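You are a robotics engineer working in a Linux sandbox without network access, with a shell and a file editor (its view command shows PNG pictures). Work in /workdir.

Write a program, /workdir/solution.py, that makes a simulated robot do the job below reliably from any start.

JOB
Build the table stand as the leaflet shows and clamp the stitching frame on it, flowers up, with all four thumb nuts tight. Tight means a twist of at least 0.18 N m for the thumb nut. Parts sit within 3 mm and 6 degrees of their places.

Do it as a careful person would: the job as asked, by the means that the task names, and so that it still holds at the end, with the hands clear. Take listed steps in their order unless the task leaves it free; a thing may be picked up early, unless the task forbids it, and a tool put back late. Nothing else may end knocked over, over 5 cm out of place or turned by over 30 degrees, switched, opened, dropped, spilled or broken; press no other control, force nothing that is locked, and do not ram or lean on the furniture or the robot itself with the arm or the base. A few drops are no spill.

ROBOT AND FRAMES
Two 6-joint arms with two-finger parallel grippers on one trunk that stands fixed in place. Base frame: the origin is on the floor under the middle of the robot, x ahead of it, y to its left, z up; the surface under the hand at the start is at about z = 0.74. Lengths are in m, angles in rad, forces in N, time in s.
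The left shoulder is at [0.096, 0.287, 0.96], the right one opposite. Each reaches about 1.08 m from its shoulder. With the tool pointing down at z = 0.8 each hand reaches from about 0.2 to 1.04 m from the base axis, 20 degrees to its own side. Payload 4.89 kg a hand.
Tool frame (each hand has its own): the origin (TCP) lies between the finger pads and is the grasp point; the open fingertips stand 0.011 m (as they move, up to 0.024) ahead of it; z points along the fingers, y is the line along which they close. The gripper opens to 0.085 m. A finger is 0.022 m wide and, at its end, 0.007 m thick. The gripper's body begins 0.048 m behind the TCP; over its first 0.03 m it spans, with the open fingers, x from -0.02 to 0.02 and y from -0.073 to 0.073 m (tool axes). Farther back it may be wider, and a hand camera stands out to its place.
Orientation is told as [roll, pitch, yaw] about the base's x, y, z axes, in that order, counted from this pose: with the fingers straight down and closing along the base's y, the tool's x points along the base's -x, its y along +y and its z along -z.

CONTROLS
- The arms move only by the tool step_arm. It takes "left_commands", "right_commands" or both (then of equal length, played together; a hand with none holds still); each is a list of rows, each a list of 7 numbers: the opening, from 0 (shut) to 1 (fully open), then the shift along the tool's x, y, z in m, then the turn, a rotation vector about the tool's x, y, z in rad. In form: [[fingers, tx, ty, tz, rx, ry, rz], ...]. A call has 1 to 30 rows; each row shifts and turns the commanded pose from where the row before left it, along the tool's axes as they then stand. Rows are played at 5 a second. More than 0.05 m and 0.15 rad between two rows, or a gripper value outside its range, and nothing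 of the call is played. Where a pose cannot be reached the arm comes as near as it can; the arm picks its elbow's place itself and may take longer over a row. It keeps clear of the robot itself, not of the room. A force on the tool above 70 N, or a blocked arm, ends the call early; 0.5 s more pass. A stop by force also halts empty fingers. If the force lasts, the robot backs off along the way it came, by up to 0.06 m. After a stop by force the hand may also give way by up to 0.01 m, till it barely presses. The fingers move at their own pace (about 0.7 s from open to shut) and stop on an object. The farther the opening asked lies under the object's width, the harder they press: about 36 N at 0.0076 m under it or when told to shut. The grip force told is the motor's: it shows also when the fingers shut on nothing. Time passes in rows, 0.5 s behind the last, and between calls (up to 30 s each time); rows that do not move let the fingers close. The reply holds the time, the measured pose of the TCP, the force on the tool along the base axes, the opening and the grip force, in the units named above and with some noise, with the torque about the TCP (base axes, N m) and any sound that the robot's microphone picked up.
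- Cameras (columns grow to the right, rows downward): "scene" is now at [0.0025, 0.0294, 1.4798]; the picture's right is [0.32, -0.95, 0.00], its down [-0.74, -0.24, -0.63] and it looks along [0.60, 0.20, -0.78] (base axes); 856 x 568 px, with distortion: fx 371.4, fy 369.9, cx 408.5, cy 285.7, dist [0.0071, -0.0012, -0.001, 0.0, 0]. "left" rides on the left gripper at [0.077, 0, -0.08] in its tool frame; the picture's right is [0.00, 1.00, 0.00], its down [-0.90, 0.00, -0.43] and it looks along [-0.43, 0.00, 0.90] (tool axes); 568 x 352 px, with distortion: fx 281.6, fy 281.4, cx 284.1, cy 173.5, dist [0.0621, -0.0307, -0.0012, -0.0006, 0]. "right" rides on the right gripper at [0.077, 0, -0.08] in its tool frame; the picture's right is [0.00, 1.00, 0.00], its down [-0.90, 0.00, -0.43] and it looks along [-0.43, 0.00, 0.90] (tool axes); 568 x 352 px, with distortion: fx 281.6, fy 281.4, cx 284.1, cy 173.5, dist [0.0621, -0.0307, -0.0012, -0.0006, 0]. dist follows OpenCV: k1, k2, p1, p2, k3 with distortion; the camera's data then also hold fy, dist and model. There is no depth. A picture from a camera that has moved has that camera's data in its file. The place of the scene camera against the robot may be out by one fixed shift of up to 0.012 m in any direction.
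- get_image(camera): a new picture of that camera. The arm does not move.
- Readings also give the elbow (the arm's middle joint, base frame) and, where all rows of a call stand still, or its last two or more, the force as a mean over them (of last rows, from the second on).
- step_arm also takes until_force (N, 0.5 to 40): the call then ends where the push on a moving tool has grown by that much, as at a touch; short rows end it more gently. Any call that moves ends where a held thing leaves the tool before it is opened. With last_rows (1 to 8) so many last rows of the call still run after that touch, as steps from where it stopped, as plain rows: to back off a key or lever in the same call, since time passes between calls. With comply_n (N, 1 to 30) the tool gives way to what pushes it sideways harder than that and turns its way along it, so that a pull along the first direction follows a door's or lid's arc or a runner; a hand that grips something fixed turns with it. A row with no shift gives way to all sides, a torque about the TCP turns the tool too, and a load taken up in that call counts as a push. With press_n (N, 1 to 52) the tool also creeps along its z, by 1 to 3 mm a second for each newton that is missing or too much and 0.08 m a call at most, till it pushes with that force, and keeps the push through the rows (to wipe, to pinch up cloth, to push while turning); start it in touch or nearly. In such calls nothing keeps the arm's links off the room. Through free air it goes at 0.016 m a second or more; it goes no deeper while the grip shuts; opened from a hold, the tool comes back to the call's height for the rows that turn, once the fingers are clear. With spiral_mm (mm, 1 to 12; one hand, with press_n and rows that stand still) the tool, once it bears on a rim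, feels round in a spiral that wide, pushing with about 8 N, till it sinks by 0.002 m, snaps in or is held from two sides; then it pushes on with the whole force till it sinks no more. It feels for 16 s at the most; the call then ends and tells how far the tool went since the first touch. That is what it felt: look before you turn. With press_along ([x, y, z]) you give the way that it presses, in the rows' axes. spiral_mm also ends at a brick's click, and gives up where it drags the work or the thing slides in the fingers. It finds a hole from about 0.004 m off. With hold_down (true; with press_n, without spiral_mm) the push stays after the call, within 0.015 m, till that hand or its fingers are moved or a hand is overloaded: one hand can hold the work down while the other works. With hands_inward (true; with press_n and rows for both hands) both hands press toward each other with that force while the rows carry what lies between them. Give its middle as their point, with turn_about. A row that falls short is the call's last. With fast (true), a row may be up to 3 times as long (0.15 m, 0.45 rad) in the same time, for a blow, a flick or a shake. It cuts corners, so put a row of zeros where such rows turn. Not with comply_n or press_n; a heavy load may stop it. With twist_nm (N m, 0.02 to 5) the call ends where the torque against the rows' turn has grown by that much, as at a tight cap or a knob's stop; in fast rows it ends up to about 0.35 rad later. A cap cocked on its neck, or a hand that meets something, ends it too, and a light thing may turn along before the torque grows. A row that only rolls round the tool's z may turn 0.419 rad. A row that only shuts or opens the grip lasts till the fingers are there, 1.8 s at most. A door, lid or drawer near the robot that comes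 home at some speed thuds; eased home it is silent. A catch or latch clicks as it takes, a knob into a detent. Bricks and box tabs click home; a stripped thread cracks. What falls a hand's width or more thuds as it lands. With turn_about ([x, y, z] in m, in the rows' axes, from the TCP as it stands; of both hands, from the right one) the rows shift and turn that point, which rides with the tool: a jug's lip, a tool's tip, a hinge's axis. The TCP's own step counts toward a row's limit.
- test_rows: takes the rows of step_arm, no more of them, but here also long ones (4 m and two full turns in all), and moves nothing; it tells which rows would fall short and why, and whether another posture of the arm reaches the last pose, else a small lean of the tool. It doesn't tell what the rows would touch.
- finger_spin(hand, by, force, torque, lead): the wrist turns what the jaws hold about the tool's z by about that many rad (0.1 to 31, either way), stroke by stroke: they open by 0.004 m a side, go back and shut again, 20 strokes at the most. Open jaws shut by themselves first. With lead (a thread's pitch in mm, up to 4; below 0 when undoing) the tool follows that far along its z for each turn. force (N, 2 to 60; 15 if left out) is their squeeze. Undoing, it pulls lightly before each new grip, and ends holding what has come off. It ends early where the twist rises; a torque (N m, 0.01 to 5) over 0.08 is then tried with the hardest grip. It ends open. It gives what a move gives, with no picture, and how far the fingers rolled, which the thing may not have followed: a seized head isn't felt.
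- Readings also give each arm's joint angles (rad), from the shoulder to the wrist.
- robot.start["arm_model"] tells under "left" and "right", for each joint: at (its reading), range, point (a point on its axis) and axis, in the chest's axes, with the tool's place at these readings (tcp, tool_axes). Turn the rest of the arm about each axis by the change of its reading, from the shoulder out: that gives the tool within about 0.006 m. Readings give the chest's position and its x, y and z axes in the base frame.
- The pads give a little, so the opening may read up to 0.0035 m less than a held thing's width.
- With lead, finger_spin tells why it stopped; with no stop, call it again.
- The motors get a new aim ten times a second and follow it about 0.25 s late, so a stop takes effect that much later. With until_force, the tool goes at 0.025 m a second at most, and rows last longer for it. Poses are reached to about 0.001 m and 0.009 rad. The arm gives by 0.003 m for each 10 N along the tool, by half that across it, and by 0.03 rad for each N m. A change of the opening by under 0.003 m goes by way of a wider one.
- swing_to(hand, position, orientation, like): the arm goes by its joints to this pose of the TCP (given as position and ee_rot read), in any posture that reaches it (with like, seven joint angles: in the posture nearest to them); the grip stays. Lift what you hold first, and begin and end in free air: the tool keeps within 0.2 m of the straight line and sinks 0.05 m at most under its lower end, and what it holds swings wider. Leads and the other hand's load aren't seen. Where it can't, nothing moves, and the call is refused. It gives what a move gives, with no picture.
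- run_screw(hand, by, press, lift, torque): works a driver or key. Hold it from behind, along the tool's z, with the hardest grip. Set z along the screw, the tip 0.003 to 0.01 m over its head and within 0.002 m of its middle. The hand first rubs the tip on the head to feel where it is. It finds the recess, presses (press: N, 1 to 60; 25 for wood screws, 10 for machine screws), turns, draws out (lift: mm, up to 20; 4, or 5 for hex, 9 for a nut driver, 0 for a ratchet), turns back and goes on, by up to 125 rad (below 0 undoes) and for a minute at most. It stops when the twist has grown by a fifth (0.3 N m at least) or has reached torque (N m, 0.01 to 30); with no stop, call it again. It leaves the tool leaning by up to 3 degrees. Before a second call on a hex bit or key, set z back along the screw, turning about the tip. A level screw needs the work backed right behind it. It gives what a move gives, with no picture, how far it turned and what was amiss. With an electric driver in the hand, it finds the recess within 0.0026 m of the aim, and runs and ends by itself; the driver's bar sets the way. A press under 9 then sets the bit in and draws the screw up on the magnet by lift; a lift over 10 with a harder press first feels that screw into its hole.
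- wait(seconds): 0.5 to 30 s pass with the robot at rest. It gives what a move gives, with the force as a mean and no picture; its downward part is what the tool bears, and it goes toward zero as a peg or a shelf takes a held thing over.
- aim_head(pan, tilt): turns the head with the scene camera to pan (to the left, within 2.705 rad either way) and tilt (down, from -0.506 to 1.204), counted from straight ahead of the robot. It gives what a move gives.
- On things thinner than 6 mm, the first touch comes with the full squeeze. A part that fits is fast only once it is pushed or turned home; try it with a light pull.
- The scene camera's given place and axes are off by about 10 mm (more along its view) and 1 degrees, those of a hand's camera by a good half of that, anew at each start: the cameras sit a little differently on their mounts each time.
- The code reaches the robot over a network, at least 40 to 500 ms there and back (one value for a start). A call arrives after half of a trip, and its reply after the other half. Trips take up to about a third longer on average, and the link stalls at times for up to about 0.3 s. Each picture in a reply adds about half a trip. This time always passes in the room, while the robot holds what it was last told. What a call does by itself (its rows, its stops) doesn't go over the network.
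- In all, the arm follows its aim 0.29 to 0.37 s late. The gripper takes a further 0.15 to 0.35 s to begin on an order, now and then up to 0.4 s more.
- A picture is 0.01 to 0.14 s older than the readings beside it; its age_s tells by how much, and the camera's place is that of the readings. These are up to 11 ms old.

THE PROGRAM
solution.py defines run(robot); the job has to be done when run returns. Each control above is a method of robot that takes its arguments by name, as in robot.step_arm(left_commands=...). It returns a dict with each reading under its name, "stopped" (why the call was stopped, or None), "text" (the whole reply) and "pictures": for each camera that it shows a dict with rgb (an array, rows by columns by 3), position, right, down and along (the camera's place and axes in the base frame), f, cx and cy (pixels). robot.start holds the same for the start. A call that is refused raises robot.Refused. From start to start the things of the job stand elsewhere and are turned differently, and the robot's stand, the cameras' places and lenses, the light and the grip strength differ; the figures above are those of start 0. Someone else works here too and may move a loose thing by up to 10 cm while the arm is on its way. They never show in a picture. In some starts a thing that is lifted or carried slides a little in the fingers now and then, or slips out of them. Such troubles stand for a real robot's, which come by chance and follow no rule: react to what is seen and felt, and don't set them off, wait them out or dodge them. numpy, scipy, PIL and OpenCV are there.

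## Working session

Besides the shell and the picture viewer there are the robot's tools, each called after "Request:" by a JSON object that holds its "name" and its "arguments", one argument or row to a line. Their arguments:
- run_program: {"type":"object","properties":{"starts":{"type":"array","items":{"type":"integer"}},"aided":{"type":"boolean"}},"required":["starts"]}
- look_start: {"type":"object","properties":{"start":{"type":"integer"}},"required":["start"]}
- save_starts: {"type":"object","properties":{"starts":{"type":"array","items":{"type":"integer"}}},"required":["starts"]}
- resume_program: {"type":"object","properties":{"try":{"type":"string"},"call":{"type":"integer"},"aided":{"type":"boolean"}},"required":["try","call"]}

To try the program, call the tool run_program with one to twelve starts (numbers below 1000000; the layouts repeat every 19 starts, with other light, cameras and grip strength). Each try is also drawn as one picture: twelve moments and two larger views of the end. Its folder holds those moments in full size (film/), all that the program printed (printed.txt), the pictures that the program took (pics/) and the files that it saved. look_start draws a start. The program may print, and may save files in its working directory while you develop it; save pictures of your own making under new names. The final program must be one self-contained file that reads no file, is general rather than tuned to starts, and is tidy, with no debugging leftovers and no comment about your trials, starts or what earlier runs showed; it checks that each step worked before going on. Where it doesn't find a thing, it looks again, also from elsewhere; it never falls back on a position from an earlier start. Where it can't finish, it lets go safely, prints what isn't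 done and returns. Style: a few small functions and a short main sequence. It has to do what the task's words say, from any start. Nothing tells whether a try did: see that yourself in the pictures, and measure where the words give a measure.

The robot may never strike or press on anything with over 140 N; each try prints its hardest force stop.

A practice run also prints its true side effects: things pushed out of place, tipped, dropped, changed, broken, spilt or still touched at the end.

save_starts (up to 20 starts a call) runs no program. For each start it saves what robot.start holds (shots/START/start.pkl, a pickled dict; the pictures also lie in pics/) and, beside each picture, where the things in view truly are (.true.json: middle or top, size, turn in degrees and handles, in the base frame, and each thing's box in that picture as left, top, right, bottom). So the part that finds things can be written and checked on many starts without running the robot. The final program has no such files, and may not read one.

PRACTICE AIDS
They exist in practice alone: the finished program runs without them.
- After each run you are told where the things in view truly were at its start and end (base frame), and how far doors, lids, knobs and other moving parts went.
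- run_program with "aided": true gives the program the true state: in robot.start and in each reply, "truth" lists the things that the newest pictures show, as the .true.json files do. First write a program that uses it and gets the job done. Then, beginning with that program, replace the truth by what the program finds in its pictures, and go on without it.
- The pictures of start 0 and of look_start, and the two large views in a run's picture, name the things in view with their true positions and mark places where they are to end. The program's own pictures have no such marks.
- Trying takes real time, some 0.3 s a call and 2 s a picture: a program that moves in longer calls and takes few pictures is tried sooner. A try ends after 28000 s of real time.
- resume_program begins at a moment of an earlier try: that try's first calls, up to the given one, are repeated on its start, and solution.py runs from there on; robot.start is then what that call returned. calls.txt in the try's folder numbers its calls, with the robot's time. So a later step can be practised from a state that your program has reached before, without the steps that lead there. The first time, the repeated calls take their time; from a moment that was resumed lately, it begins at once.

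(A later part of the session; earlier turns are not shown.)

```bash
cd /workdir; cat src/a_geometry.py src/a_log.py src/b_shapes.py
```

```text
import collections
import contextlib
import functools
import itertools

import cv2
import numpy as np
from scipy.spatial.transform import Rotation

inv, norm = np.linalg.inv, np.linalg.norm
UP = np.array([0.0, 0.0, 1.0])
TABLE = 0.74


# ---------------------------------------------------------------- poses

def pose(place=(0, 0, 0), turn=(0, 0, 0)):
    """4 x 4 matrix of a place (m) and a rotation vector (rad)."""
    T = np.eye(4)
    T[:3, :3], T[:3, 3] = Rotation.from_rotvec(turn).as_matrix(), place
    return T


def mm(x=0, y=0, z=0, yaw=0):
    """Pose from millimetres and degrees about z."""
    return pose(np.array([x, y, z]) / 1000, UP * np.radians(yaw))


def turn_of(T):
    return Rotation.from_matrix(T[:3, :3]).as_rotvec()


def carry(T, points):
    """Points carried by one pose or by a stack of poses."""
    return points @ np.swapaxes(T[..., :3, :3], -1, -2) + T[..., None, :3, 3]


def shifted(T, by):
    T = T.copy()
    T[..., :3, 3] += by
    return T


def unit(v):
    return v / (norm(v, axis=-1, keepdims=True) + 1e-12)


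def wrap(angle):
    return (angle + np.pi) % (2 * np.pi) - np.pi


def cross(a, b):
    return a[..., [1, 2, 0]] * b[..., [2, 0, 1]] - a[..., [2, 0, 1]] * b[..., [1, 2, 0]]


def level(heading):
    return np.cos(np.subtract.outer(heading, (0, np.pi / 2, 0))) * (1, 1, 0)


def lean_of(T):
    """How far the z axis is from plumb."""
    return np.arccos(np.minimum(abs(T[..., 2, 2]), 1))


def best(entries):
    """Of tuples that begin with a score, the one with the highest."""
    return max(entries, key=lambda entry: entry[0])


DOWN = pose(turn=(0, np.pi, 0))
import os, pickle, time  # dev
np.set_printoptions(precision=2, suppress=True, linewidth=200)  # dev
LOG, CALLS, STOP_AT, RESUME = [], [0, 0], None, None  # dev
def log(*a, level=1):  # dev
    if LOG: print(*a, file=LOG[0], flush=True)  # dev
def pp(T, n=1): return np.r_[T[:3, 3] * 1000, np.degrees(Rotation.from_matrix(T[:3, :3]).as_euler('xyz'))].round(n).tolist()  # dev
def tail(r): return [l for l in r['text'].split('\n') if not l.startswith(('left_', 'right_', 'chest', 'head', 'time_s'))]  # dev
class Counting:  # dev
    def __init__(s, robot): s.r, s.start, s.Refused = robot, robot.start, robot.Refused  # dev
    def __getattr__(s, name):  # dev
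        def call(**k):  # dev
            r = getattr(s.r, name)(**k); CALLS[0] += 1  # dev
            if r.get('time_s', 0) > DEV.get('cap', 2600): raise RuntimeError('cap')  # dev
            if name != 'get_image' and (odd := [l for l in tail(r) if l.strip() and not l.startswith(('stopped', 'fingers rolled', 'strokes'))]): log('   TEXT', name, odd)  # dev
            return r  # dev
        return call  # dev
def dev_start(robot):  # dev
    DEV.update(DEV.get(int(os.getcwd().split('start')[-1].split('_')[0]) if 'start' in os.getcwd() else -1, {}))  # dev
    LOG.append(open('log.txt', 'w')); os.makedirs('st', exist_ok=True); CALLS.append(time.time())  # dev
    if RESUME: robot.start = {**pickle.load(open(os.path.dirname(RESUME) + '/start.pkl', 'rb')), 'now': robot.start}  # dev
    pickle.dump({k: v for k, v in robot.start.items() if k != 'now'}, open('st/start.pkl', 'wb'))  # dev
    return Counting(robot)  # dev
def dev_save(b, tag):  # dev
    log('==== call', CALLS[0], 'cpu', round(time.process_time()), 'real', round(time.time() - CALLS[2]))  # dev
    pickle.dump(TRACE, open('st/trace.pkl', 'wb'))  # dev
    pickle.dump(([(t.T, t.on and b.all.index(t.on), t in b.lost, {b.all.index(k): v for k, v in t.seats.items()}) for t in b.all], b.spots, [(a.aim, a.opening, a.parked, a.camera.fix, a.camera.tints) for a in b.arms], CALLS[0]), open('st/%04d.pkl' % CALLS[0], 'wb'))  # dev
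def dev_restore(b, path=None):  # dev
    if not (path or RESUME): return False  # dev
    things, b.spots, arms, CALLS[0] = pickle.load(open(path or RESUME, 'rb')); b.lost = []  # dev
    for t, (T, on, lost, *seats) in zip(b.all, things): t.move_to(T); t.seats = {b.all[k]: v for k, v in seats[0].items()} if seats else t.seats; t.on = None if on is None else b.all[on]; b.lost += [t] * lost  # dev
    for a, s in zip(b.arms, arms):  # dev
        a.aim, a.opening, a.parked, a.camera.fix, a.camera.tints = s  # dev
        if 'left_position' in a.robot.start.get('now', {}): a.note(a.robot.start['now'])  # dev
    return True  # dev
TRACE, DEV = [], {}  # dev
def dev_offset(T): return shifted(T, DEV.get('offset', 0) / 1000 * level(np.random.rand() * 7))  # dev
def dev_drop(b):  # dev
    if b.held.kind in DEV.get('drop', {}):  # dev
        x, y, z = DEV['drop'].pop(b.held.kind); b.go(shifted(b.arm.aim, (0, 0, 0.1))); b.go(shifted(b.arm.aim, (x, y, z - 0.1))); b.arm.grip(b.arm.gripped + .02); b.arm.grip(0); raise Setback('dev drop')  # dev
def dev_end(b):  # dev
    for place in STEPS[6][1] * DEV.get('retorque', 0): tighten(b, b.mounted('thumb nut', place), place)  # dev
def dev_trace(a, poses, options): TRACE.append((a.side, a.time, np.array(poses), options, a.tool, a.force, a.stopped))  # dev
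FITS = []  # dev
def dev_fit(a, b, others): FITS.append((CALLS[1], a.kind, a.T, b, b, [(o.kind, o.T) for o in others])); LOG and pickle.dump(FITS, open('st/fits.pkl', 'wb'))  # dev
def dev_view(view, side):  # dev
    if LOG: CALLS[1] += 1; log('      pic', CALLS[1], 'call', CALLS[0]); pickle.dump(({**view.picture, 'side': side}, view.width), open('st/p%03d.pkl' % CALLS[1], 'wb'))  # dev


# ---------------------------------------------------------------- shapes

def rect(width, depth):
    return np.array([[-1, -1], [1, -1], [1, 1], [-1, 1]]) * (width / 2, depth / 2)


def disc(diameter, sides=20):
    a = np.arange(sides) * 2 * np.pi / sides
    return np.c_[np.cos(a), np.sin(a)] * diameter / 2


def solid(colour, outline, *rings, at=(0, 0)):
    """A convex outline (mm) drawn through heights, each given as z or as (z, scale)."""
    rings = [ring if isinstance(ring, tuple) else (ring, 1) for ring in rings]
    return colour, np.array([np.c_[outline * s + at, np.full(len(outline), z)] for z, s in rings]) / 1000


def mark(outline, z, at=(0, 0)):
    """The rim of a hole in a top face."""
    return solid(None, outline, z, at=at)[1][0]


class Shape:
    """Convex solids and marks, with points along their edges and inside them."""

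    def __init__(self, solids, marks=(), step=0.002, below=np.inf):
        self.solids, self.marks = solids, marks
        self.colours = np.array([colour for colour, _ in solids])
        planes, edges, inner = [], [], []
        for k, (colour, V) in enumerate(solids):
            W = np.roll(V, -1, 1)
            side = unit(np.cross((W - V)[:-1], V[1:] - V[:-1]))
            cap = np.tile(unit(np.cross(V[0, 1] - V[0, 0], V[0, 2] - V[0, 1])), (1, V.shape[1], 1))
            faces = np.concatenate([-cap, side, cap])
            flat = np.concatenate([faces, -(faces * np.concatenate([V[:1], V])).sum(2, keepdims=True)], 2)
            planes.append(np.r_[flat[0, :1], flat[1:-1].reshape(-1, 4), flat[-1, :1]])
            for edge in ((V, W, faces[:-1], faces[1:]), (V[:-1], V[1:], np.roll(side, 1, 1), side)):
                edge = np.concatenate(edge, 2).reshape(-1, 12)
                edges += [np.c_[edge, np.full(len(edge), k)]] * (colour not in ('flower', 'hole', 'table'))
            ring = V[len(V) // 2:][0, ::max(1, V.shape[1] // 4)]
            inner.append(np.concatenate([ring + (V.mean((0, 1)) - ring) * s for s in (0.3, 0.7)]))
        edges += [np.c_[V, np.roll(V, -1, 0), np.tile([*UP, *UP, -1], (len(V), 1))] for V in marks]
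        self.planes, self.first = np.concatenate(planes), np.cumsum([0] + [len(p) for p in planes[:-1]])
        self.inner = np.concatenate(inner)
        self.corners = np.concatenate([V.reshape(-1, 3) for _, V in solids])
        self.middle = (self.corners.min(0) + self.corners.max(0)) / 2
        self.radius = norm(self.corners - self.middle, axis=1).max()
        self.sample(np.concatenate(edges), step, below)

    def sample(self, edges, step, below):
        lengths = norm(edges[:, 3:6] - edges[:, :3], axis=1)
        counts = np.maximum(1, np.round(lengths / np.where(edges[:, 12] < 0, min(step, 0.003), step))).astype(int)
        share = np.concatenate([(np.arange(n) + 0.5) / n for n in counts])[:, None]
        edges = np.repeat(edges, counts, 0)
        points = edges[:, :3] * (1 - share) + edges[:, 3:6] * share
        own = edges[:, 12:] == np.arange(len(self.solids))
        bare = ((np.where(own, 1, self.gaps(points)).min(1) > 3e-4) | (edges[:, 12] < 0)) & (points[:, 2] < below)
        self.points, edges = points[bare], edges[bare]
        self.tangents, self.faces = unit(edges[:, 3:6] - edges[:, :3]), edges[:, 6:12].reshape(-1, 2, 3)
        self.sharp = (self.faces.prod(1).sum(1) < 0.6) | (edges[:, 12] < 0)
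        self.skin = np.r_[self.corners, self.points[::max(1, round(0.006 / step))]]

    def gaps(self, points):
        """How far each point lies outside each solid, at least."""
        return np.maximum.reduceat(points @ self.planes[:, :3].T + self.planes[:, 3], self.first, 1)

    def entries(self, eye, points):
        """The share of the way from the eye to each point at which each solid is met, else inf."""
        slope = (points - eye) @ self.planes[:, :3].T
        share = -(self.planes[:, :3] @ eye + self.planes[:, 3] + 1e-4) / np.where(slope == 0, 1e-12, slope)
        enter = np.maximum.reduceat(np.where(slope < 0, share, 0), self.first, 1)
        leave = np.minimum.reduceat(np.where(slope < 0, 1, np.minimum(share, 1)), self.first, 1)
        return np.where(enter < leave, enter, np.inf)

    def edges_from(self, eye):
        """Indices of the edge points that show as lines from there."""
        facing = np.einsum('nk,nfk->nf', eye - self.points, self.faces) > 0
        i = np.flatnonzero(np.where(self.sharp, facing.any(1), facing.sum(1) == 1))
        return i[self.entries(eye, self.points[i]).min(1) > 1]

    def colours_from(self, eye):
        """The colour that covers each inner point from there."""
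        return self.colours[self.entries(eye, self.inner).argmin(1)]


def joined(members, step=0.006):
    """One shape from (shape, pose) pairs."""
    return Shape([(colour, carry(T, V)) for shape, T in members for colour, V in shape.solids],
                 [carry(T, V) for shape, T in members for V in shape.marks], step)


BOTH = (-1, 1)
POSTS = [(115 * x, 97 * y) for y in BOTH for x in BOTH]
LEG_HOLES = (-99.75, -33.25, 33.25, 99.75)
ROUND = ('pincushion', 'thumb nut')
LEAFLET_STEP = solid('table', rect(419, 12), 0, 0.3, at=(0, -141))
SHAPES = {
    'board': Shape([solid('wood', rect(290, 290), 0, 22)],
                   [mark(rect(16.5, 16.5), 22, at) for at in POSTS] +
                   [mark(rect(10.4, 10.4), 22, (0, 122)), mark(rect(82, 44), 22, (-40, -112)),
                    mark(disc(10.8, 12), 22, (55, -112))], 0.008),
    'dish': Shape([solid('teal', rect(77, 39), 0, 2.5)] +
                  [solid('teal', rect(77, 2.4), 1.5, 23.8, at=(0, 19.6 * y)) for y in BOTH] +
                  [solid('teal', rect(2.4, 39), 1.5, 23.8, at=(38.4 * x, 0)) for x in BOTH], (), 0.003),
    'pincushion': Shape([solid('wood', disc(9.6, 10), 0, 15), solid('wood', disc(40), 15, 29),
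                         solid('red', disc(39.8), 29, 32, (36.3, 0.91), (41.3, 0.72), (43.2, 0.45), (44.3, 0.15))], (), 0.003),
    'leg': Shape([solid('wood', rect(16, 16), 0, 15), solid('wood', rect(23.5, 23.5), 15, 104.6),
                  solid('any', disc(5.9, 12), 104.6, 147)], (), 0.003),
    'side bar': Shape([solid('wood', rect(38.8, 38), 0, 16, at=(0, 95.1 * y)) for y in BOTH] +
                      [solid('wood', rect(31.2, 152.2), 0, 12, at=(-3.8, 0)), solid('wood', rect(7.6, 151.8), 0, 19.4, at=(15.6, 0))],
                      [mark(disc(7.7, 12), 16, (-4.5, 97 * y)) for y in BOTH], 0.004),
    'frame': Shape([solid('wood', rect(259.4, 16), 0, 14, at=(0, 66.9 * y)) for y in BOTH] +
                   [solid('wood', rect(15.6, 117.8), 0, 14, at=(121.9 * x, 0)) for x in BOTH] +
                   [solid('white', rect(228.2, 117.8), 0, 3), solid('flower', rect(34, 34), 2, 3.5, at=(-76, -18))], (), 0.006),
    'toe clamp': Shape([solid('wood', rect(23.8, 32), 0, 20, at=(0, 7)), solid('wood', rect(23.8, 14), 10.7, 20, at=(0, -16)),
                        solid('hole', rect(4, 4), 19.4, 20.4, at=(0, 11))], [mark(disc(7.6, 12), 20, (0, 11))]),
    'thumb nut': Shape([solid('brass', disc(14, 12), 0, 6), solid('brass', disc(25.8), 6, 14.8, (16, 0.91)),
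                        solid('hole', rect(3, 3), 15.4, 16.4)], [mark(disc(6.6, 12), 16)]),
    'chart post': Shape([solid('wood', rect(10, 10), 0, 15), solid('wood', rect(15.6, 15.6), 15, 140),
                         solid('wood', rect(101.8, 14), 140, 157)], [mark(rect(92, 2.8), 157)], 0.004),
    'card': Shape([solid('any', rect(89.8, 2.1), 0, 65)], (), 0.003),
    'leg rack': Shape([solid('wood', rect(255.6, 55.6), 0, 20.3)], [mark(rect(18.2, 18.2), 20.3, (x, 0)) for x in LEG_HOLES], 0.005),
    'post rack': Shape([solid('wood', rect(256, 51.8), 0, 20)], [mark(rect(12, 12), 20, (-65.25, 0))], 0.005),
    'holder': Shape([solid('wood', rect(56, 44), 0, 20)], [mark(disc(11.7, 12), 20)], 0.003),
    'leaflet': Shape([solid('white', rect(419, 186) - (0, 40), 0, (266, (1, 0.01))), LEAFLET_STEP], (), 0.008),
}
TIPS = {kind: Shape(SHAPES[kind].solids, (), 0.001, z) for kind, z in (('leg', 0.02), ('chart post', 0.02), ('pincushion', 0.014))}
LEAFLET_FOOT = Shape([solid('white', rect(419, 24), 0, 1, at=(0, -121)), LEAFLET_STEP], (), 0.008)
RACKS = [[('leg rack', mm())] + [('leg', mm(x, 0, 5)) for x in LEG_HOLES],
         [('post rack', mm()), ('chart post', mm(-65.25, 0, 5)), ('card', mm(69.75, 0, 8))]]


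def fingertip(width):
    """How far the fingertips stand ahead of the TCP, in metres."""
    return np.sqrt(0.0575 ** 2 - (width / 2 - 0.0055) ** 2) - 0.033


@functools.lru_cache(None)
def gripper(width_mm):
    """The fingers, the body and the camera, in the tool frame."""
    tip, half = 1000 * fingertip(width_mm / 1000), width_mm / 2
    slices = [(-160, 76, 30, 38), (-92, 76, 0, 42), (-88, 40, 0, 72), (-68, 40, 0, 72),
              (tip - 51, 30, half, half + 32), (tip - 38, 24, half, half + 18), (tip - 20, 22, half, half + 12),
              (tip, 22, half, half + 8)]
    solids = [solid('any', disc(80, 10), -160, -85), solid('any', rect(40, 70), -88, -48),
              solid('any', rect(36, 32), -108, -78, at=(84, 0)), solid('any', rect(40, 14), -130, -98, at=(55, 0))]
    for y in BOTH:
        rings = [np.c_[rect(wide, outer - inner) + (0, y * (outer + inner) / 2), np.full(4, z)] / 1000
                 for z, wide, inner, outer in slices[1:]]
        solids += [('any', np.array(pair)) for pair in zip(rings, rings[1:])]
    return Shape(solids, (), 0.012)


class Thing:
    """Something in the room: where it is believed to be, what it rides on, and its seats on other things."""

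    def __init__(self, kind, T, shape=None, on=None, seats=None):
        self.kind, self.shape, self.on, self.seats = kind, shape or SHAPES[kind], on, seats or {}
        self.move_to(T)

    def move_to(self, T):
        self.T, self.middle = T, T[:3, :3] @ self.shape.middle + T[:3, 3]
        self.skin = carry(T, self.shape.skin)
        self.low, self.high = self.skin.min(0), self.skin.max(0)

    def own(self, points):
        """Points in the thing's own frame."""
        return (points - self.T[:3, 3]) @ self.T[:3, :3]

    def gaps(self, points):
        return self.shape.gaps(self.own(points)).min(1)

    def hides(self, eye, points):
        rays = unit(points - eye)
        near = norm(np.cross(rays, self.middle - eye), axis=1) < self.shape.radius
        if near.any():
            near[near] = self.shape.entries(self.own(eye), self.own(points[near] - 0.002 * rays[near])).min(1) <= 1
        return near

    def overlaps(self, other):
        return self.is_near(other, 0) and (other.gaps(carry(self.T, self.shape.inner)) < 0.0015).mean() > 0.15

    def gap_to(self, other, enough=0.03):
        """About how far the two lie apart, up to `enough`; below zero where they overlap."""
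        return other.gap_from(self.skin, self.gap_from(other.skin, enough)) if self.is_near(other, enough) else enough

    def is_near(self, other, gap):
        return max(*(self.low - other.high), *(other.low - self.high)) < gap

    def gap_from(self, points, enough):
        points = points[((points > self.low - enough) & (points < self.high + enough)).all(1)]
        return min(self.gaps(points).min(), enough) if len(points) else enough
```

```bash
cd /workdir; cat src/c_vision.py src/d_arm.py
```

```text
# ---------------------------------------------------------------- seeing

COLOURS = ['clear', 'wood', 'brass', 'white', 'teal', 'red', 'table']
BIT = {colour: 1 << k for k, colour in enumerate(COLOURS)} | {'any': 1, 'hole': 1, 'flower': 32}
MOUNT = pose((0.077, 0, -0.08), (0, np.radians(-25.5), 0)) @ mm(yaw=90)


def tint_of(rgb):
    return np.log((rgb[..., ::2] + 4) / (rgb[..., 1:2] + 4))


def camera_pose(picture):
    axes = np.array([picture['right'], picture['down'], picture['along']]).T
    return pose(picture['position'], Rotation.from_matrix(axes).as_rotvec())


class Camera:
    """A hand camera: its lens, the correction found for its mount, and the table's tint in it."""

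    def __init__(self, picture):
        self.fix, self.tints = np.eye(4), []
        self.K = np.array([[picture['f'], 0, picture['cx']], [0, picture['fy'], picture['cy']], [0, 0, 1]])
        self.size = picture['rgb'].shape[1::-1]
        self.unbend = cv2.initUndistortRectifyMap(self.K, np.array(picture['dist'], float), None, self.K, self.size, cv2.CV_32FC2)[0]
        self.inside = ((self.unbend > 3) & (self.unbend < np.subtract(self.size, 4))).all(2)

    def clear_of_hand(self, width, load):
        pixels = np.stack(np.meshgrid(*(np.arange(1.5, n, 4) for n in self.size), 1), -1)
        mount = MOUNT @ self.fix
        rays = carry(mount, pixels.reshape(-1, 3) @ inv(self.K).T)
        hidden = gripper(round(width * 1000)).entries(mount[:3, 3], rays)[:, 4:].min(1) < 1
        if load:
            hidden |= load.hides(mount[:3, 3], rays)
        hidden = cv2.dilate(hidden.reshape(pixels.shape[:2]).astype(np.uint8), np.ones((3, 3)))
        return self.inside & (cv2.resize(hidden, self.size, interpolation=cv2.INTER_NEAREST) == 0)

    def learn_tint(self, view):
        """The table is the greenest of the large surfaces."""
        pixels = view.image[::4, ::4].reshape(-1, 3)
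        tint = tint_of(pixels[pixels[:, 1] > 60])
        self.tints.append(np.median(tint[tint[:, 0] <= np.percentile(tint[:, 0], 15)], 0))


class View:
    """One picture of a hand camera. The fingers are masked out, and so is the load if it is given."""

    def __init__(self, picture, camera, width, load=None):
        self.camera, self.width, self.load, self.told = camera, width, load, camera_pose(picture)
        self.tool = self.told @ inv(MOUNT)
        self.picture = picture  # dev
        image = cv2.remap(picture['rgb'].astype(np.float32), camera.unbend, None, cv2.INTER_CUBIC, borderMode=cv2.BORDER_REPLICATE)
        self.image = np.maximum(cv2.GaussianBlur(image, (0, 0), 0.6), 0)

    @property
    def T(self):
        return self.told @ self.camera.fix

    def labels(self):
        """One bit a pixel for each of COLOURS."""
        red, blue = np.moveaxis(tint_of(self.image) - np.median(self.camera.tints, 0).astype(np.float32), -1, 0)
        glare = self.image[..., :2].max(2) > 240
        kinds = [True, (red > 0.13) & (red < 0.85) & (blue < 0.1) | glare, (blue < -0.3) & (red < 0.6) & (red > -0.05) | glare,
                 (red > -0.03) & (red < 0.3) & (blue > 0.02) | glare, red < -0.15, red > 0.65, (abs(red) < 0.1) & (abs(blue) < 0.16)]
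        return sum(np.uint8(1 << k) * kind for k, kind in enumerate(kinds)) * self.camera.clear_of_hand(self.width, self.load)

    def project(self, points):
        T = self.T
        local = (points - T[:3, 3]) @ (T[:3, :3] @ self.camera.K.T)
        return (local[:, :2] / np.maximum(local[:, 2:], 1e-3)).astype(np.float32)

    def labels_at(self, points, others=()):
        """The labels where these points show; 0 where they are hidden or outside the picture."""
        if not len(points):
            return np.zeros(0, np.uint8)
        labels = cv2.remap(self.labels, self.project(points)[None], None, cv2.INTER_NEAREST)[0]
        eye = self.T[:3, 3]
        for other in others:
            labels[other.hides(eye, points)] = 0
        return labels

    def in_the_way(self, thing, others):
        """Those of the other things that may hide some of this one."""
        others = [other for other in others if other is not thing]
        rays = np.array([t.middle - self.T[:3, 3] for t in [thing, *others]])
        size = np.arcsin(np.minimum(np.array([t.shape.radius for t in [thing, *others]]) / norm(rays, axis=1), 1))
        apart = np.arccos(np.clip(unit(rays) @ unit(rays[0]), -1, 1))
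        return list(itertools.compress(others, (apart < size + size[0])[1:]))

    def shown(self, thing, others):
        """Indices of the thing's edge points that should show in this picture."""
        i = thing.shape.edges_from(thing.own(self.T[:3, 3]))
        return i[self.labels_at(carry(thing.T, thing.shape.points[i]), self.in_the_way(thing, others)) > 0]

    def match(self, thing, i, reach):
        """For these edge points: place, pixels per metre across the edge, offset and strength of the nearest edge."""
        points, along = carry(thing.T, thing.shape.points[i]), thing.shape.tangents[i] @ thing.T[:3, :3].T
        across = unit(np.cross(points - self.T[:3, 3], along))
        pixels = self.project(points)
        step, run = self.project(points + across * 1e-3) - pixels, unit(self.project(points + along * 1e-3) - pixels)
        normal = run[:, ::-1] * np.float32([1, -1])
        offsets = np.arange(-reach - 1, reach + 1.1, 0.5, dtype=np.float32)
        line = pixels[:, None] + offsets[:, None] * normal[:, None]
        a, b, c = (cv2.remap(self.image, line + k * run[:, None], None, cv2.INTER_LINEAR, borderMode=cv2.BORDER_REPLICATE)
                   for k in (-1, 0, 1))
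        profile = (a + b + c) / 3
        slope = norm(profile[:, 2:] - profile[:, :-2], axis=2)
        before, here, after, offsets = slope[:, :-2], slope[:, 1:-1], slope[:, 2:], offsets[2:-2]
        peak = (here >= after) & (here > before) & (here > norm(a - c, axis=2)[:, 2:-2])
        k = np.arange(len(i)), np.argmax(peak * np.sqrt(here) * np.exp(-(offsets / reach) ** 2), 1)
        offset = offsets[k[1]] + 0.25 * (before[k] - after[k]) / np.minimum(before[k] - 2 * here[k] + after[k], -1e-6)
        scale = 1e3 * (step * normal).sum(1, keepdims=True)
        return points, across * scale, np.where(peak[k], offset, 0), peak[k] * np.clip((here[k] - 2) / 10, 0, 1)

    def colours_agree(self, thing, others):
        """For each inner point of the thing that shows, whether it has its colour; holes have to be dark, flowers count more."""
        points, wanted = carry(thing.T, thing.shape.inner), thing.shape.colours_from(thing.own(self.T[:3, 3]))
        labels = self.labels_at(points, [o for o in self.in_the_way(thing, others) if o.gaps(points).min() > 0])
        agree, holes = labels & [BIT[colour] for colour in wanted] > 0, wanted == 'hole'
        if holes.any() and not holes.all():
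            light = cv2.remap(self.image, self.project(points)[None], None, cv2.INTER_LINEAR)[0].sum(1)
            agree[holes] = light[holes] < 0.85 * np.median(light[~holes])
        return np.repeat(agree, (labels > 0) * np.where(wanted == 'flower', 4, 1))


FLAT = (0.02, 0.02, 0, 0, 0, 0.3)
FREE = (0.02, 0.02, 0.004, 0.1, 0.1, 0.3)


def fit(thing, views, spread=FLAT, others=(), reaches=(6, 4, 3, 2, 2), frame=None, camera=None):
    """Move the thing till its edges lie on those in the pictures; `spread` says how freely along and about
    the axes of `frame`. With a camera, its correction is found too."""
    frame = pose(thing.middle) if frame is None else frame
    spread = np.r_[spread, np.repeat([0.01, 0.02], 3) * (camera is not None)]
    start, fix, x = inv(frame) @ thing.T, camera and camera.fix, np.zeros(12)
    for n, reach in enumerate(reaches):
        if n % 3 == 0:
            shown = [(view, i) for view in views if len(i := view.shown(thing, others))]
        if not shown:
            break
        rows = []
        for view, i in shown:
            points, across, offset, strength = view.match(thing, i, reach)
            levers = [np.c_[across @ T[:3, :3], np.cross(points - T[:3, 3], across) @ T[:3, :3]] for T in (frame, view.T)]
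            rows.append(np.c_[levers[0], -levers[1], offset, strength])
        rows = np.concatenate(rows)
        J, offset, step = rows[:, :12] * spread, rows[:, 12], np.zeros(12)
        for width in (1.0, 0.6, 0.4, 0.3, 0.25):
            weight = rows[:, 13] / (1 + ((offset - J @ step) / (reach * width)) ** 2)
            step = np.linalg.solve(J.T @ (weight[:, None] * J) + np.eye(12), J.T @ (weight * offset) - x)
        x += step
        thing.move_to(frame @ pose(*np.split((x * spread)[:6], 2)) @ start)
        if camera:
            camera.fix = fix @ pose(*np.split((x * spread)[6:], 2))
    return thing


def likeness(thing, views, others=()):
    """From 0 to 1, how well the pictures show the thing there: its edges, weighed by its colours."""
    edges, colours = [], []
    for view in views:
        i = view.shown(thing, others)
        if len(i):
            _, _, offset, strength = view.match(thing, i, 2)
            edges += list(np.minimum(2 * strength, 1) * np.exp(-(offset / 1.5) ** 2))
            colours += list(view.colours_agree(thing, others))
    return float(sum(edges) / (len(edges) + 6) * (0.2 + 0.8 * (sum(colours) + 0.5) / (len(colours) + 1)))


def best_fit(thing, starts, views, spread, others=(), frame=None, reaches=(10, 6, 4, 3, 2, 2)):
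    """The likeness and the pose of the best of the fits from these starting poses."""
    fits = [fit(Thing(thing.kind, T, thing.shape), views, spread, others, reaches, frame) for T in starts]
    return best((likeness(seen, views, others), seen.T) for seen in fits)


def best_views(thing, views, others, count=5):
    """The nearest of the pictures that show much of the thing."""
    points = carry(thing.T, thing.shape.skin[::max(1, len(thing.shape.skin) // 30)]) + 0.002 * UP
    worth = [(view.labels_at(points, view.in_the_way(thing, others)) > 0).mean() / norm(view.T[:3, 3] - thing.middle)
             for view in views]
    return [views[k] for k in np.argsort(worth)[::-1][:count] if worth[k] > 0.25 * max(worth)]


class Mosaic:
    """Pictures laid over each other on level planes, to look for a shape at every place and turn."""
    CELL, WAYS = 0.002, 8

    def __init__(self, views, low, high):
        self.views, self.low, self.planes = views, np.array(low), {}
        self.size = np.ceil((high - self.low) / self.CELL).astype(int)

    def flatten(self, view, z):
        """The window of cells that a picture shows on a plane, and there its edge directions and labels."""
        T, K = view.T, view.camera.K
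        rays = np.c_[rect(*view.camera.size) + K[:2, 2], np.ones(4)] @ (T[:3, :3] @ inv(K)).T
        ends = np.clip(rays[:, :2] / np.maximum(-rays[:, 2:], 1e-3), -1.1, 1.1) * (T[2, 3] - z) + T[:2, 3]
        low, high = np.clip((np.array([ends.min(0), ends.max(0)]) - self.low) / self.CELL, 0, self.size).astype(int)
        if (high - low).min() < 3:
            return np.s_[:0, :0], 0, 0
        cells = np.c_[[0, self.CELL, 0], [self.CELL, 0, 0], [*self.low + low * self.CELL, z] - T[:3, 3]]
        rgb, labels = (cv2.warpPerspective(image, K @ T[:3, :3].T @ cells, (high - low)[::-1], flags=how | cv2.WARP_INVERSE_MAP)
                       for image, how in ((view.image, cv2.INTER_LINEAR), (view.labels, cv2.INTER_NEAREST)))
        gx, gy = (cv2.Sobel(rgb, -1, *d, scale=1 / 8) for d in ((0, 1), (1, 0)))
        xx, yy, xy = (product @ np.ones(3, np.float32) for product in (gx * gx, gy * gy, gx * gy))
        return np.s_[low[0]:high[0], low[1]:high[1]], np.array([xx - yy, 2 * xy]) / (xx + yy + 60) * (labels > 0), labels

    def plane(self, z):
        """Maps (0 to 255) of edges in each direction and of each colour at this height."""
        if z not in self.planes:
            turns, votes = np.zeros((2, *self.size), np.float32), np.zeros((len(COLOURS), *self.size), np.uint8)
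            for view in self.views:
                window, edges, labels = self.flatten(view, z)
                turns[:, *window] += edges
                for k in range(len(COLOURS)):
                    votes[k][window] += (labels >> k) & 1
            share = 255 / (votes[0] + np.float32(0.3))
            ways, blunt = np.arange(self.WAYS, dtype=np.float32) * 2 * np.pi / self.WAYS, 0.3 * np.hypot(*turns)
            edges = [np.maximum(0, turns[0] * np.cos(a) + turns[1] * np.sin(a) - blunt) / 0.7 for a in ways]
            self.planes[z] = {name: (share * m).astype(np.uint8) for name, m in [*enumerate(edges), *zip(COLOURS, votes)]}
        return self.planes[z]

    def bare_spots(self):
        """The middles of the widest bare places of the table."""
        room, spots = cv2.distanceTransform((self.plane(TABLE)['table'] > 80).astype(np.uint8), cv2.DIST_L2, 5) * self.CELL, []
        while room.max() > 0.03:
            peak = np.unravel_index(room.argmax(), room.shape)
            spots.append(self.low + np.multiply(peak, self.CELL))
            cv2.circle(room, (int(peak[1]), int(peak[0])), 45, 0, -1)
        return spots

    def is_borne(self, thing, others):
        """Whether the thing lies on this table, rather than on the next one, or on one of the others."""
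        low, high = np.maximum((np.array([thing.low[:2] - 0.04, thing.high[:2] + 0.04]) - self.low) / self.CELL, 0).astype(int)
        if thing.low[2] < TABLE + 0.012 and (self.plane(TABLE)['table'][low[0]:high[0], low[1]:high[1]] > 80).sum() > 50:
            return True
        return any(other.gap_from(np.array([[*thing.middle[:2], thing.low[2]]]), 0.01) < 0.006 for other in others)

    def guesses(self, shape, rest, others=(), turns=2 * np.pi, slack=0):
        """Poses of the shape, resting as given and clear of the other things, the likeliest first."""
        above = Thing('', rest, shape).own(rest[:3, 3] + (1e-4, 2e-4, 50))
        i = shape.edges_from(above)
        i, colours = i[np.unique(np.linspace(0, len(i) - 1, 90).astype(int))], shape.colours_from(above)
        inner = np.isin(colours, COLOURS)
        points, along = carry(rest, np.r_[shape.points[i], shape.inner[inner]]), shape.tangents[i] @ rest[:3, :3].T
        heights, reach = np.round(points[:, 2] / 0.006) * 0.006, norm(points[:, :2], axis=1).max()
        stride = 1 + (reach > 0.06)
        cell, best = stride * self.CELL, np.zeros(self.size // stride, np.float32)
        pad, turn = int(reach / cell) + 2, np.zeros_like(best)

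        @functools.lru_cache(None)
        def layer(z, name):
            grown = cv2.dilate(self.plane(z)[name], np.ones((2 * (stride + slack) - 1,) * 2))
            return np.pad(grown[::stride, ::stride], pad).astype(np.uint16)

        def mean(cells, heights, names):
            total = np.zeros(best.shape, np.uint16)
            for (x, y), z, name in zip(cells, heights, names):
                total += layer(z, name)[x:x + best.shape[0], y:y + best.shape[1]]
            return total * np.float32(1 / 255 / max(len(names), 1))

        for yaw in np.arange(0, turns, 1.5 * cell / reach):
            cells = np.round(carry(pose(turn=UP * yaw), points)[:, :2] / cell).astype(int) + pad
            ways = np.round((np.arctan2(along[:, 1], along[:, 0]) + yaw + np.pi / 2) * self.WAYS / np.pi).astype(int) % self.WAYS
            score = mean(cells, heights, ways)
            for colour in set(colours[inner]):
                k = len(i) + np.flatnonzero(colours[inner] == colour)
                score *= 0.1 + np.minimum(1.6 * mean(cells[k], heights[k], [colour] * len(k)), 1)
            turn[score > best] = yaw
            best = np.maximum(best, score)
        peaks = np.argwhere((best == cv2.dilate(best, np.ones((7, 7)))) & (best > 0.03))
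        peaks = peaks[np.argsort(-best[*peaks.T])[:300]]
        things = (Thing('', pose((*self.low + peak * cell, 0), UP * turn[*peak]) @ rest, shape) for peak in peaks)
        return (thing.T for thing in things if self.is_borne(thing, others) and not any(thing.overlaps(other) for other in others))

    def search(self, model, outline, rests, others, count, least):
        """Up to `count` things like the model that the pictures show, the likeliest first."""
        spins = [model.kind in ROUND and lean_of(rest) < 0.1 for rest in rests]
        guesses = [self.guesses(outline, rest, others, 1e-3 if spin else 2 * np.pi) for rest, spin in zip(rests, spins)]
        found, kept = [], []
        for rank in range(2 * count + 10):
            for T, spin in zip((next(guess, None) for guess in guesses), spins):
                if T is not None:
                    middle, views = pose(Thing('', T, outline).middle), best_views(Thing('', T, model.shape), self.views, others)
                    for half_turn in (0, np.pi)[:2 - spin]:
                        thing = Thing(model.kind, middle @ pose(turn=UP * half_turn) @ inv(middle) @ T, model.shape)
                        fit(thing, views, FLAT, others, (4, 3, 2) if outline is model.shape else (12, 8, 6, 4, 3, 2))
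                        found.append((likeness(thing, views, others), thing))
            kept = []
            for score, thing in sorted(found, key=lambda pair: -pair[0]):
                if score > least and not any(thing.overlaps(other) for _, other in kept):
                    kept.append((score, thing))
            if rank > count and len(kept) >= count and kept[count - 1][0] > least + 0.12:
                break
        log('  search', model.kind, rank, [(round(s, 2), pp(t.T, 0)) for s, t in kept[:count + 1]])
        return [thing for _, thing in kept[:count]]


# ---------------------------------------------------------------- arms

class Setback(Exception):
    """A step did not work."""


class Arm:
    """One arm: its readings, the pose last asked of it, and what it holds."""

    def __init__(self, robot, side):
        self.robot, self.side, self.sign = robot, side, 1 if side == 'left' else -1
        self.foot = np.add(robot.start['chest position'], robot.start['arm_model'][side]['point'][0])
        self.bias = robot.start[f'{side}_position'] - (camera_pose(robot.start['pictures'][side]) @ inv(MOUNT))[:3, 3]
        self.note(robot.start)
        self.aim, self.doubt, self.opening, self.parked = self.tool, 0.25, 0.085, False
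        self.load, self.gripped = None, 0
        self.camera = Camera(robot.start['pictures'][side])
        self.park = pose((0.36, self.sign * 0.66, 1.08)) @ DOWN

    def note(self, reply):
        place, turn, self.force, self.torque, self.width = (
            np.array(reply[f'{self.side}_{key}']) for key in ('position', 'ee_rot', 'force', 'ft_torque', 'gripper_width'))
        self.tool, self.stopped = pose(place - self.bias, Rotation.from_euler('xyz', turn).as_rotvec()) @ DOWN, reply['stopped']
        self.time, self.reply = reply['time_s'], reply  # dev

    def call(self, control, **arguments):
        try:
            self.note(getattr(self.robot, control)(**arguments))
        except self.robot.Refused as refusal:
            raise Setback(f'{control} was refused: {refusal}') from None

    def posture(self, T):
        """For tool poses: the reach to spare, the wrist's roll, the arm's heading, and its joints from the hand to the elbow."""
        x, z = T[..., :3, 0], T[..., :3, 2]
        wrist = T[..., :3, 3] - 0.242 * z - self.foot
        heading = np.arctan2(wrist[..., 1], wrist[..., 0]) + self.sign * np.arcsin(0.134 / np.maximum(norm(wrist[..., :2], axis=-1), 0.14))
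        left = level(heading + np.pi / 2)
        out = unit(cross(z, left))
        knee = wrist - 0.1 * out
        end = knee + self.sign * 0.134 * left
        far = norm(end, axis=-1)
        bend = np.arccos(np.clip((0.425 ** 2 + far ** 2 - 0.392 ** 2) / (2 * 0.425 * far), -1, 1))[..., None]
        elbow = 0.425 * unit(np.cos(bend) * end + np.sin(bend) * cross(end, left))
        spare = np.min([0.817 - far, far - 0.2, 0.3 - 0.3 * abs((z * left).sum(-1))], 0)
        roll = np.arctan2(-(x * cross(out, z)).sum(-1), -(x * out).sum(-1))
        return spare, roll, heading, np.stack([wrist + 0.07 * z, wrist - 0.02 * z, knee - 0.02 * out, end, elbow], -2) + self.foot

    def spare(self, T):
        spare, roll = self.posture(T)[:2]
        return np.minimum(spare, 0.5 * (3.0 - abs(roll)))

    def between(self, start, end, step=0.048, turn=0.13):
        """Poses from start to end on a straight line, with the wrist never rolling through its limit."""
        ends = []
        for T in (start, end):
            axis = np.cross(-UP, T[:3, 2])
            lean = unit(axis) * np.arctan2(norm(axis), -T[2, 2])
            about = sum(self.posture(T)[1:3])
            ends.append(np.r_[T[:3, 3], lean[:2], about + wrap(turn_of(pose(turn=-lean) @ T @ DOWN)[2] - about)])
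        way = ends[1] - ends[0]
        count = int(max(norm(way[:3]) / step, (norm(way[3:5]) + abs(way[5])) / turn)) + 1
        return [pose(c[:3], (*c[3:5], 0)) @ pose(turn=UP * c[5]) @ DOWN for c in np.linspace(*ends, count + 1)[1:]]

    def play(self, poses, **options):
        """Send the tool through these poses; False if the move was stopped."""
        for k in range(0, len(poses), 30):
            rows = []
            for T in poses[k:k + 30]:
                step, self.aim = inv(self.aim) @ T, T
                rows.append(np.round([self.opening / 0.085, *step[:3, 3], *turn_of(step)], 7).tolist())
            self.call('step_arm', **{f'{self.side}_commands': rows}, **options)
            dev_trace(self, poses[k:k + 30], options)  # dev
            if self.stopped:
                log('   stopped', self.stopped[:100], self.force, pp(self.tool), self.width)
                self.take_up()
                if self.load and self.width < 0.6 * self.gripped:
                    raise Setback(f'the {self.load.kind} slipped out')
                return False
        return True

    def take_up(self):
        """After a stop or a move that the robot steered, the aim is where the tool is, less what the arm gives."""
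        self.aim = shifted(self.tool, -0.00015 * (self.force + self.tool[:3, 2] * (self.tool[:3, 2] @ self.force)))
        self.doubt = 0.25

    def settle(self):
        self.call('wait', seconds=1)
        self.take_up()

    def move(self, *targets, step=0.048, **options):
        """Move through free air and come to rest. The longer the way, the more of the miss is taken into the aim."""
        poses = [self.aim]
        for target in targets:
            poses += self.between(poses[-1], target, step)
        self.doubt += 0.01 + (2 * norm(poses[-1][:3, 3] - poses[0][:3, 3])) ** 2
        if not self.play(poses[1:] + poses[-1:] * 2, **options):
            raise Setback(f'the {self.side} arm was stopped: {self.stopped}')
        miss, share = inv(self.aim) @ self.tool, self.doubt / (self.doubt + 0.3)
        log('      miss', (self.tool - self.aim)[:3, 3] * 1000, np.degrees(turn_of(self.tool @ inv(self.aim))), round(share, 2), level=2)
        if norm(miss[:3, 3]) > 0.004 or norm(turn_of(miss)) > 0.012:
            return self.take_up()
        self.aim, self.doubt = self.aim @ pose(miss[:3, 3] * share), self.doubt * (1 - share)

    def grip(self, opening):
        self.opening = opening
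        self.play([self.aim])

    def look(self, masked=None):
        view = View(self.robot.get_image(camera=self.side)['pictures'][self.side], self.camera, float(self.width), masked)
        log('      mount', pp(inv(self.tool) @ view.tool, 2), level=2)
        dev_view(view, self.side)  # dev
        return view

    def looking(self, eye, target, heading=0.0):
        """The tool pose from which the camera looks at the target."""
        along = unit(np.subtract(target, eye))
        right = unit(np.cross(level(heading), along))
        T = pose(eye)
        T[:3, :3] = np.c_[right, np.cross(along, right), along]
        return T @ inv(MOUNT)

    def room(self, poses, openings, things, enough, least):
        """How far hand and arm keep from the table and the things at these tool poses; no closer look below `least`."""
        joints = self.posture(poses)[3]
        links = np.linspace(joints[:, :-1], joints[:, 1:], 7).reshape(-1, 3)
        gap = min(enough, links[:, 2].min() - TABLE - 0.055, *(thing.gap_from(links, 0.05 + enough) - 0.05 for thing in things))
        for T, opening in zip(poses, openings):
            if gap < least:
                break
            hand = Thing('hand', T, gripper(round(opening * 1000)))
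            gap = min(gap, hand.low[2] - TABLE + 0.001, *(hand.gap_to(thing, gap) for thing in things))
        return gap

    def carried(self, T):
        """What the hand holds, as it would stand at this tool pose."""
        return Thing(self.load.kind, T @ self.load.T)

    def is_free(self, poses, things):
        """Whether arm, hand and load pass these poses well above the table and clear of the things."""
        loads = [self.carried(T) for T in poses if self.load]
        return (min([poses[:, 2, 3].min() - 0.025] + [load.low[2] for load in loads]) > TABLE + 0.045
                and self.room(poses, itertools.repeat(max(self.width, self.opening)), things, 0.013, 0.012) > 0.012
                and all(load.gap_to(thing, 0.013) > 0.012 for load in loads for thing in things))

    def travel(self, target, things):
        """Go up, across and down to the target, no higher than the things on the way ask for."""
        lowest = min(self.aim[2, 3], target[2, 3])
        for height in np.arange(lowest, 1.25, 0.02):
            up, over = (shifted(T, UP * max(0, height - T[2, 3])) for T in (self.aim, target))
            way = np.array([up] + self.between(up, over, 0.02, 0.15))
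            if self.is_free(way, things):
                log('   travel', self.side, round(height, 3), 'spare', self.posture(way)[0].min().round(3), level=2)
                return self.move(*[T for T in (up, over) if height > lowest], target)
        raise Setback(f'no free way for the {self.side} arm')
```

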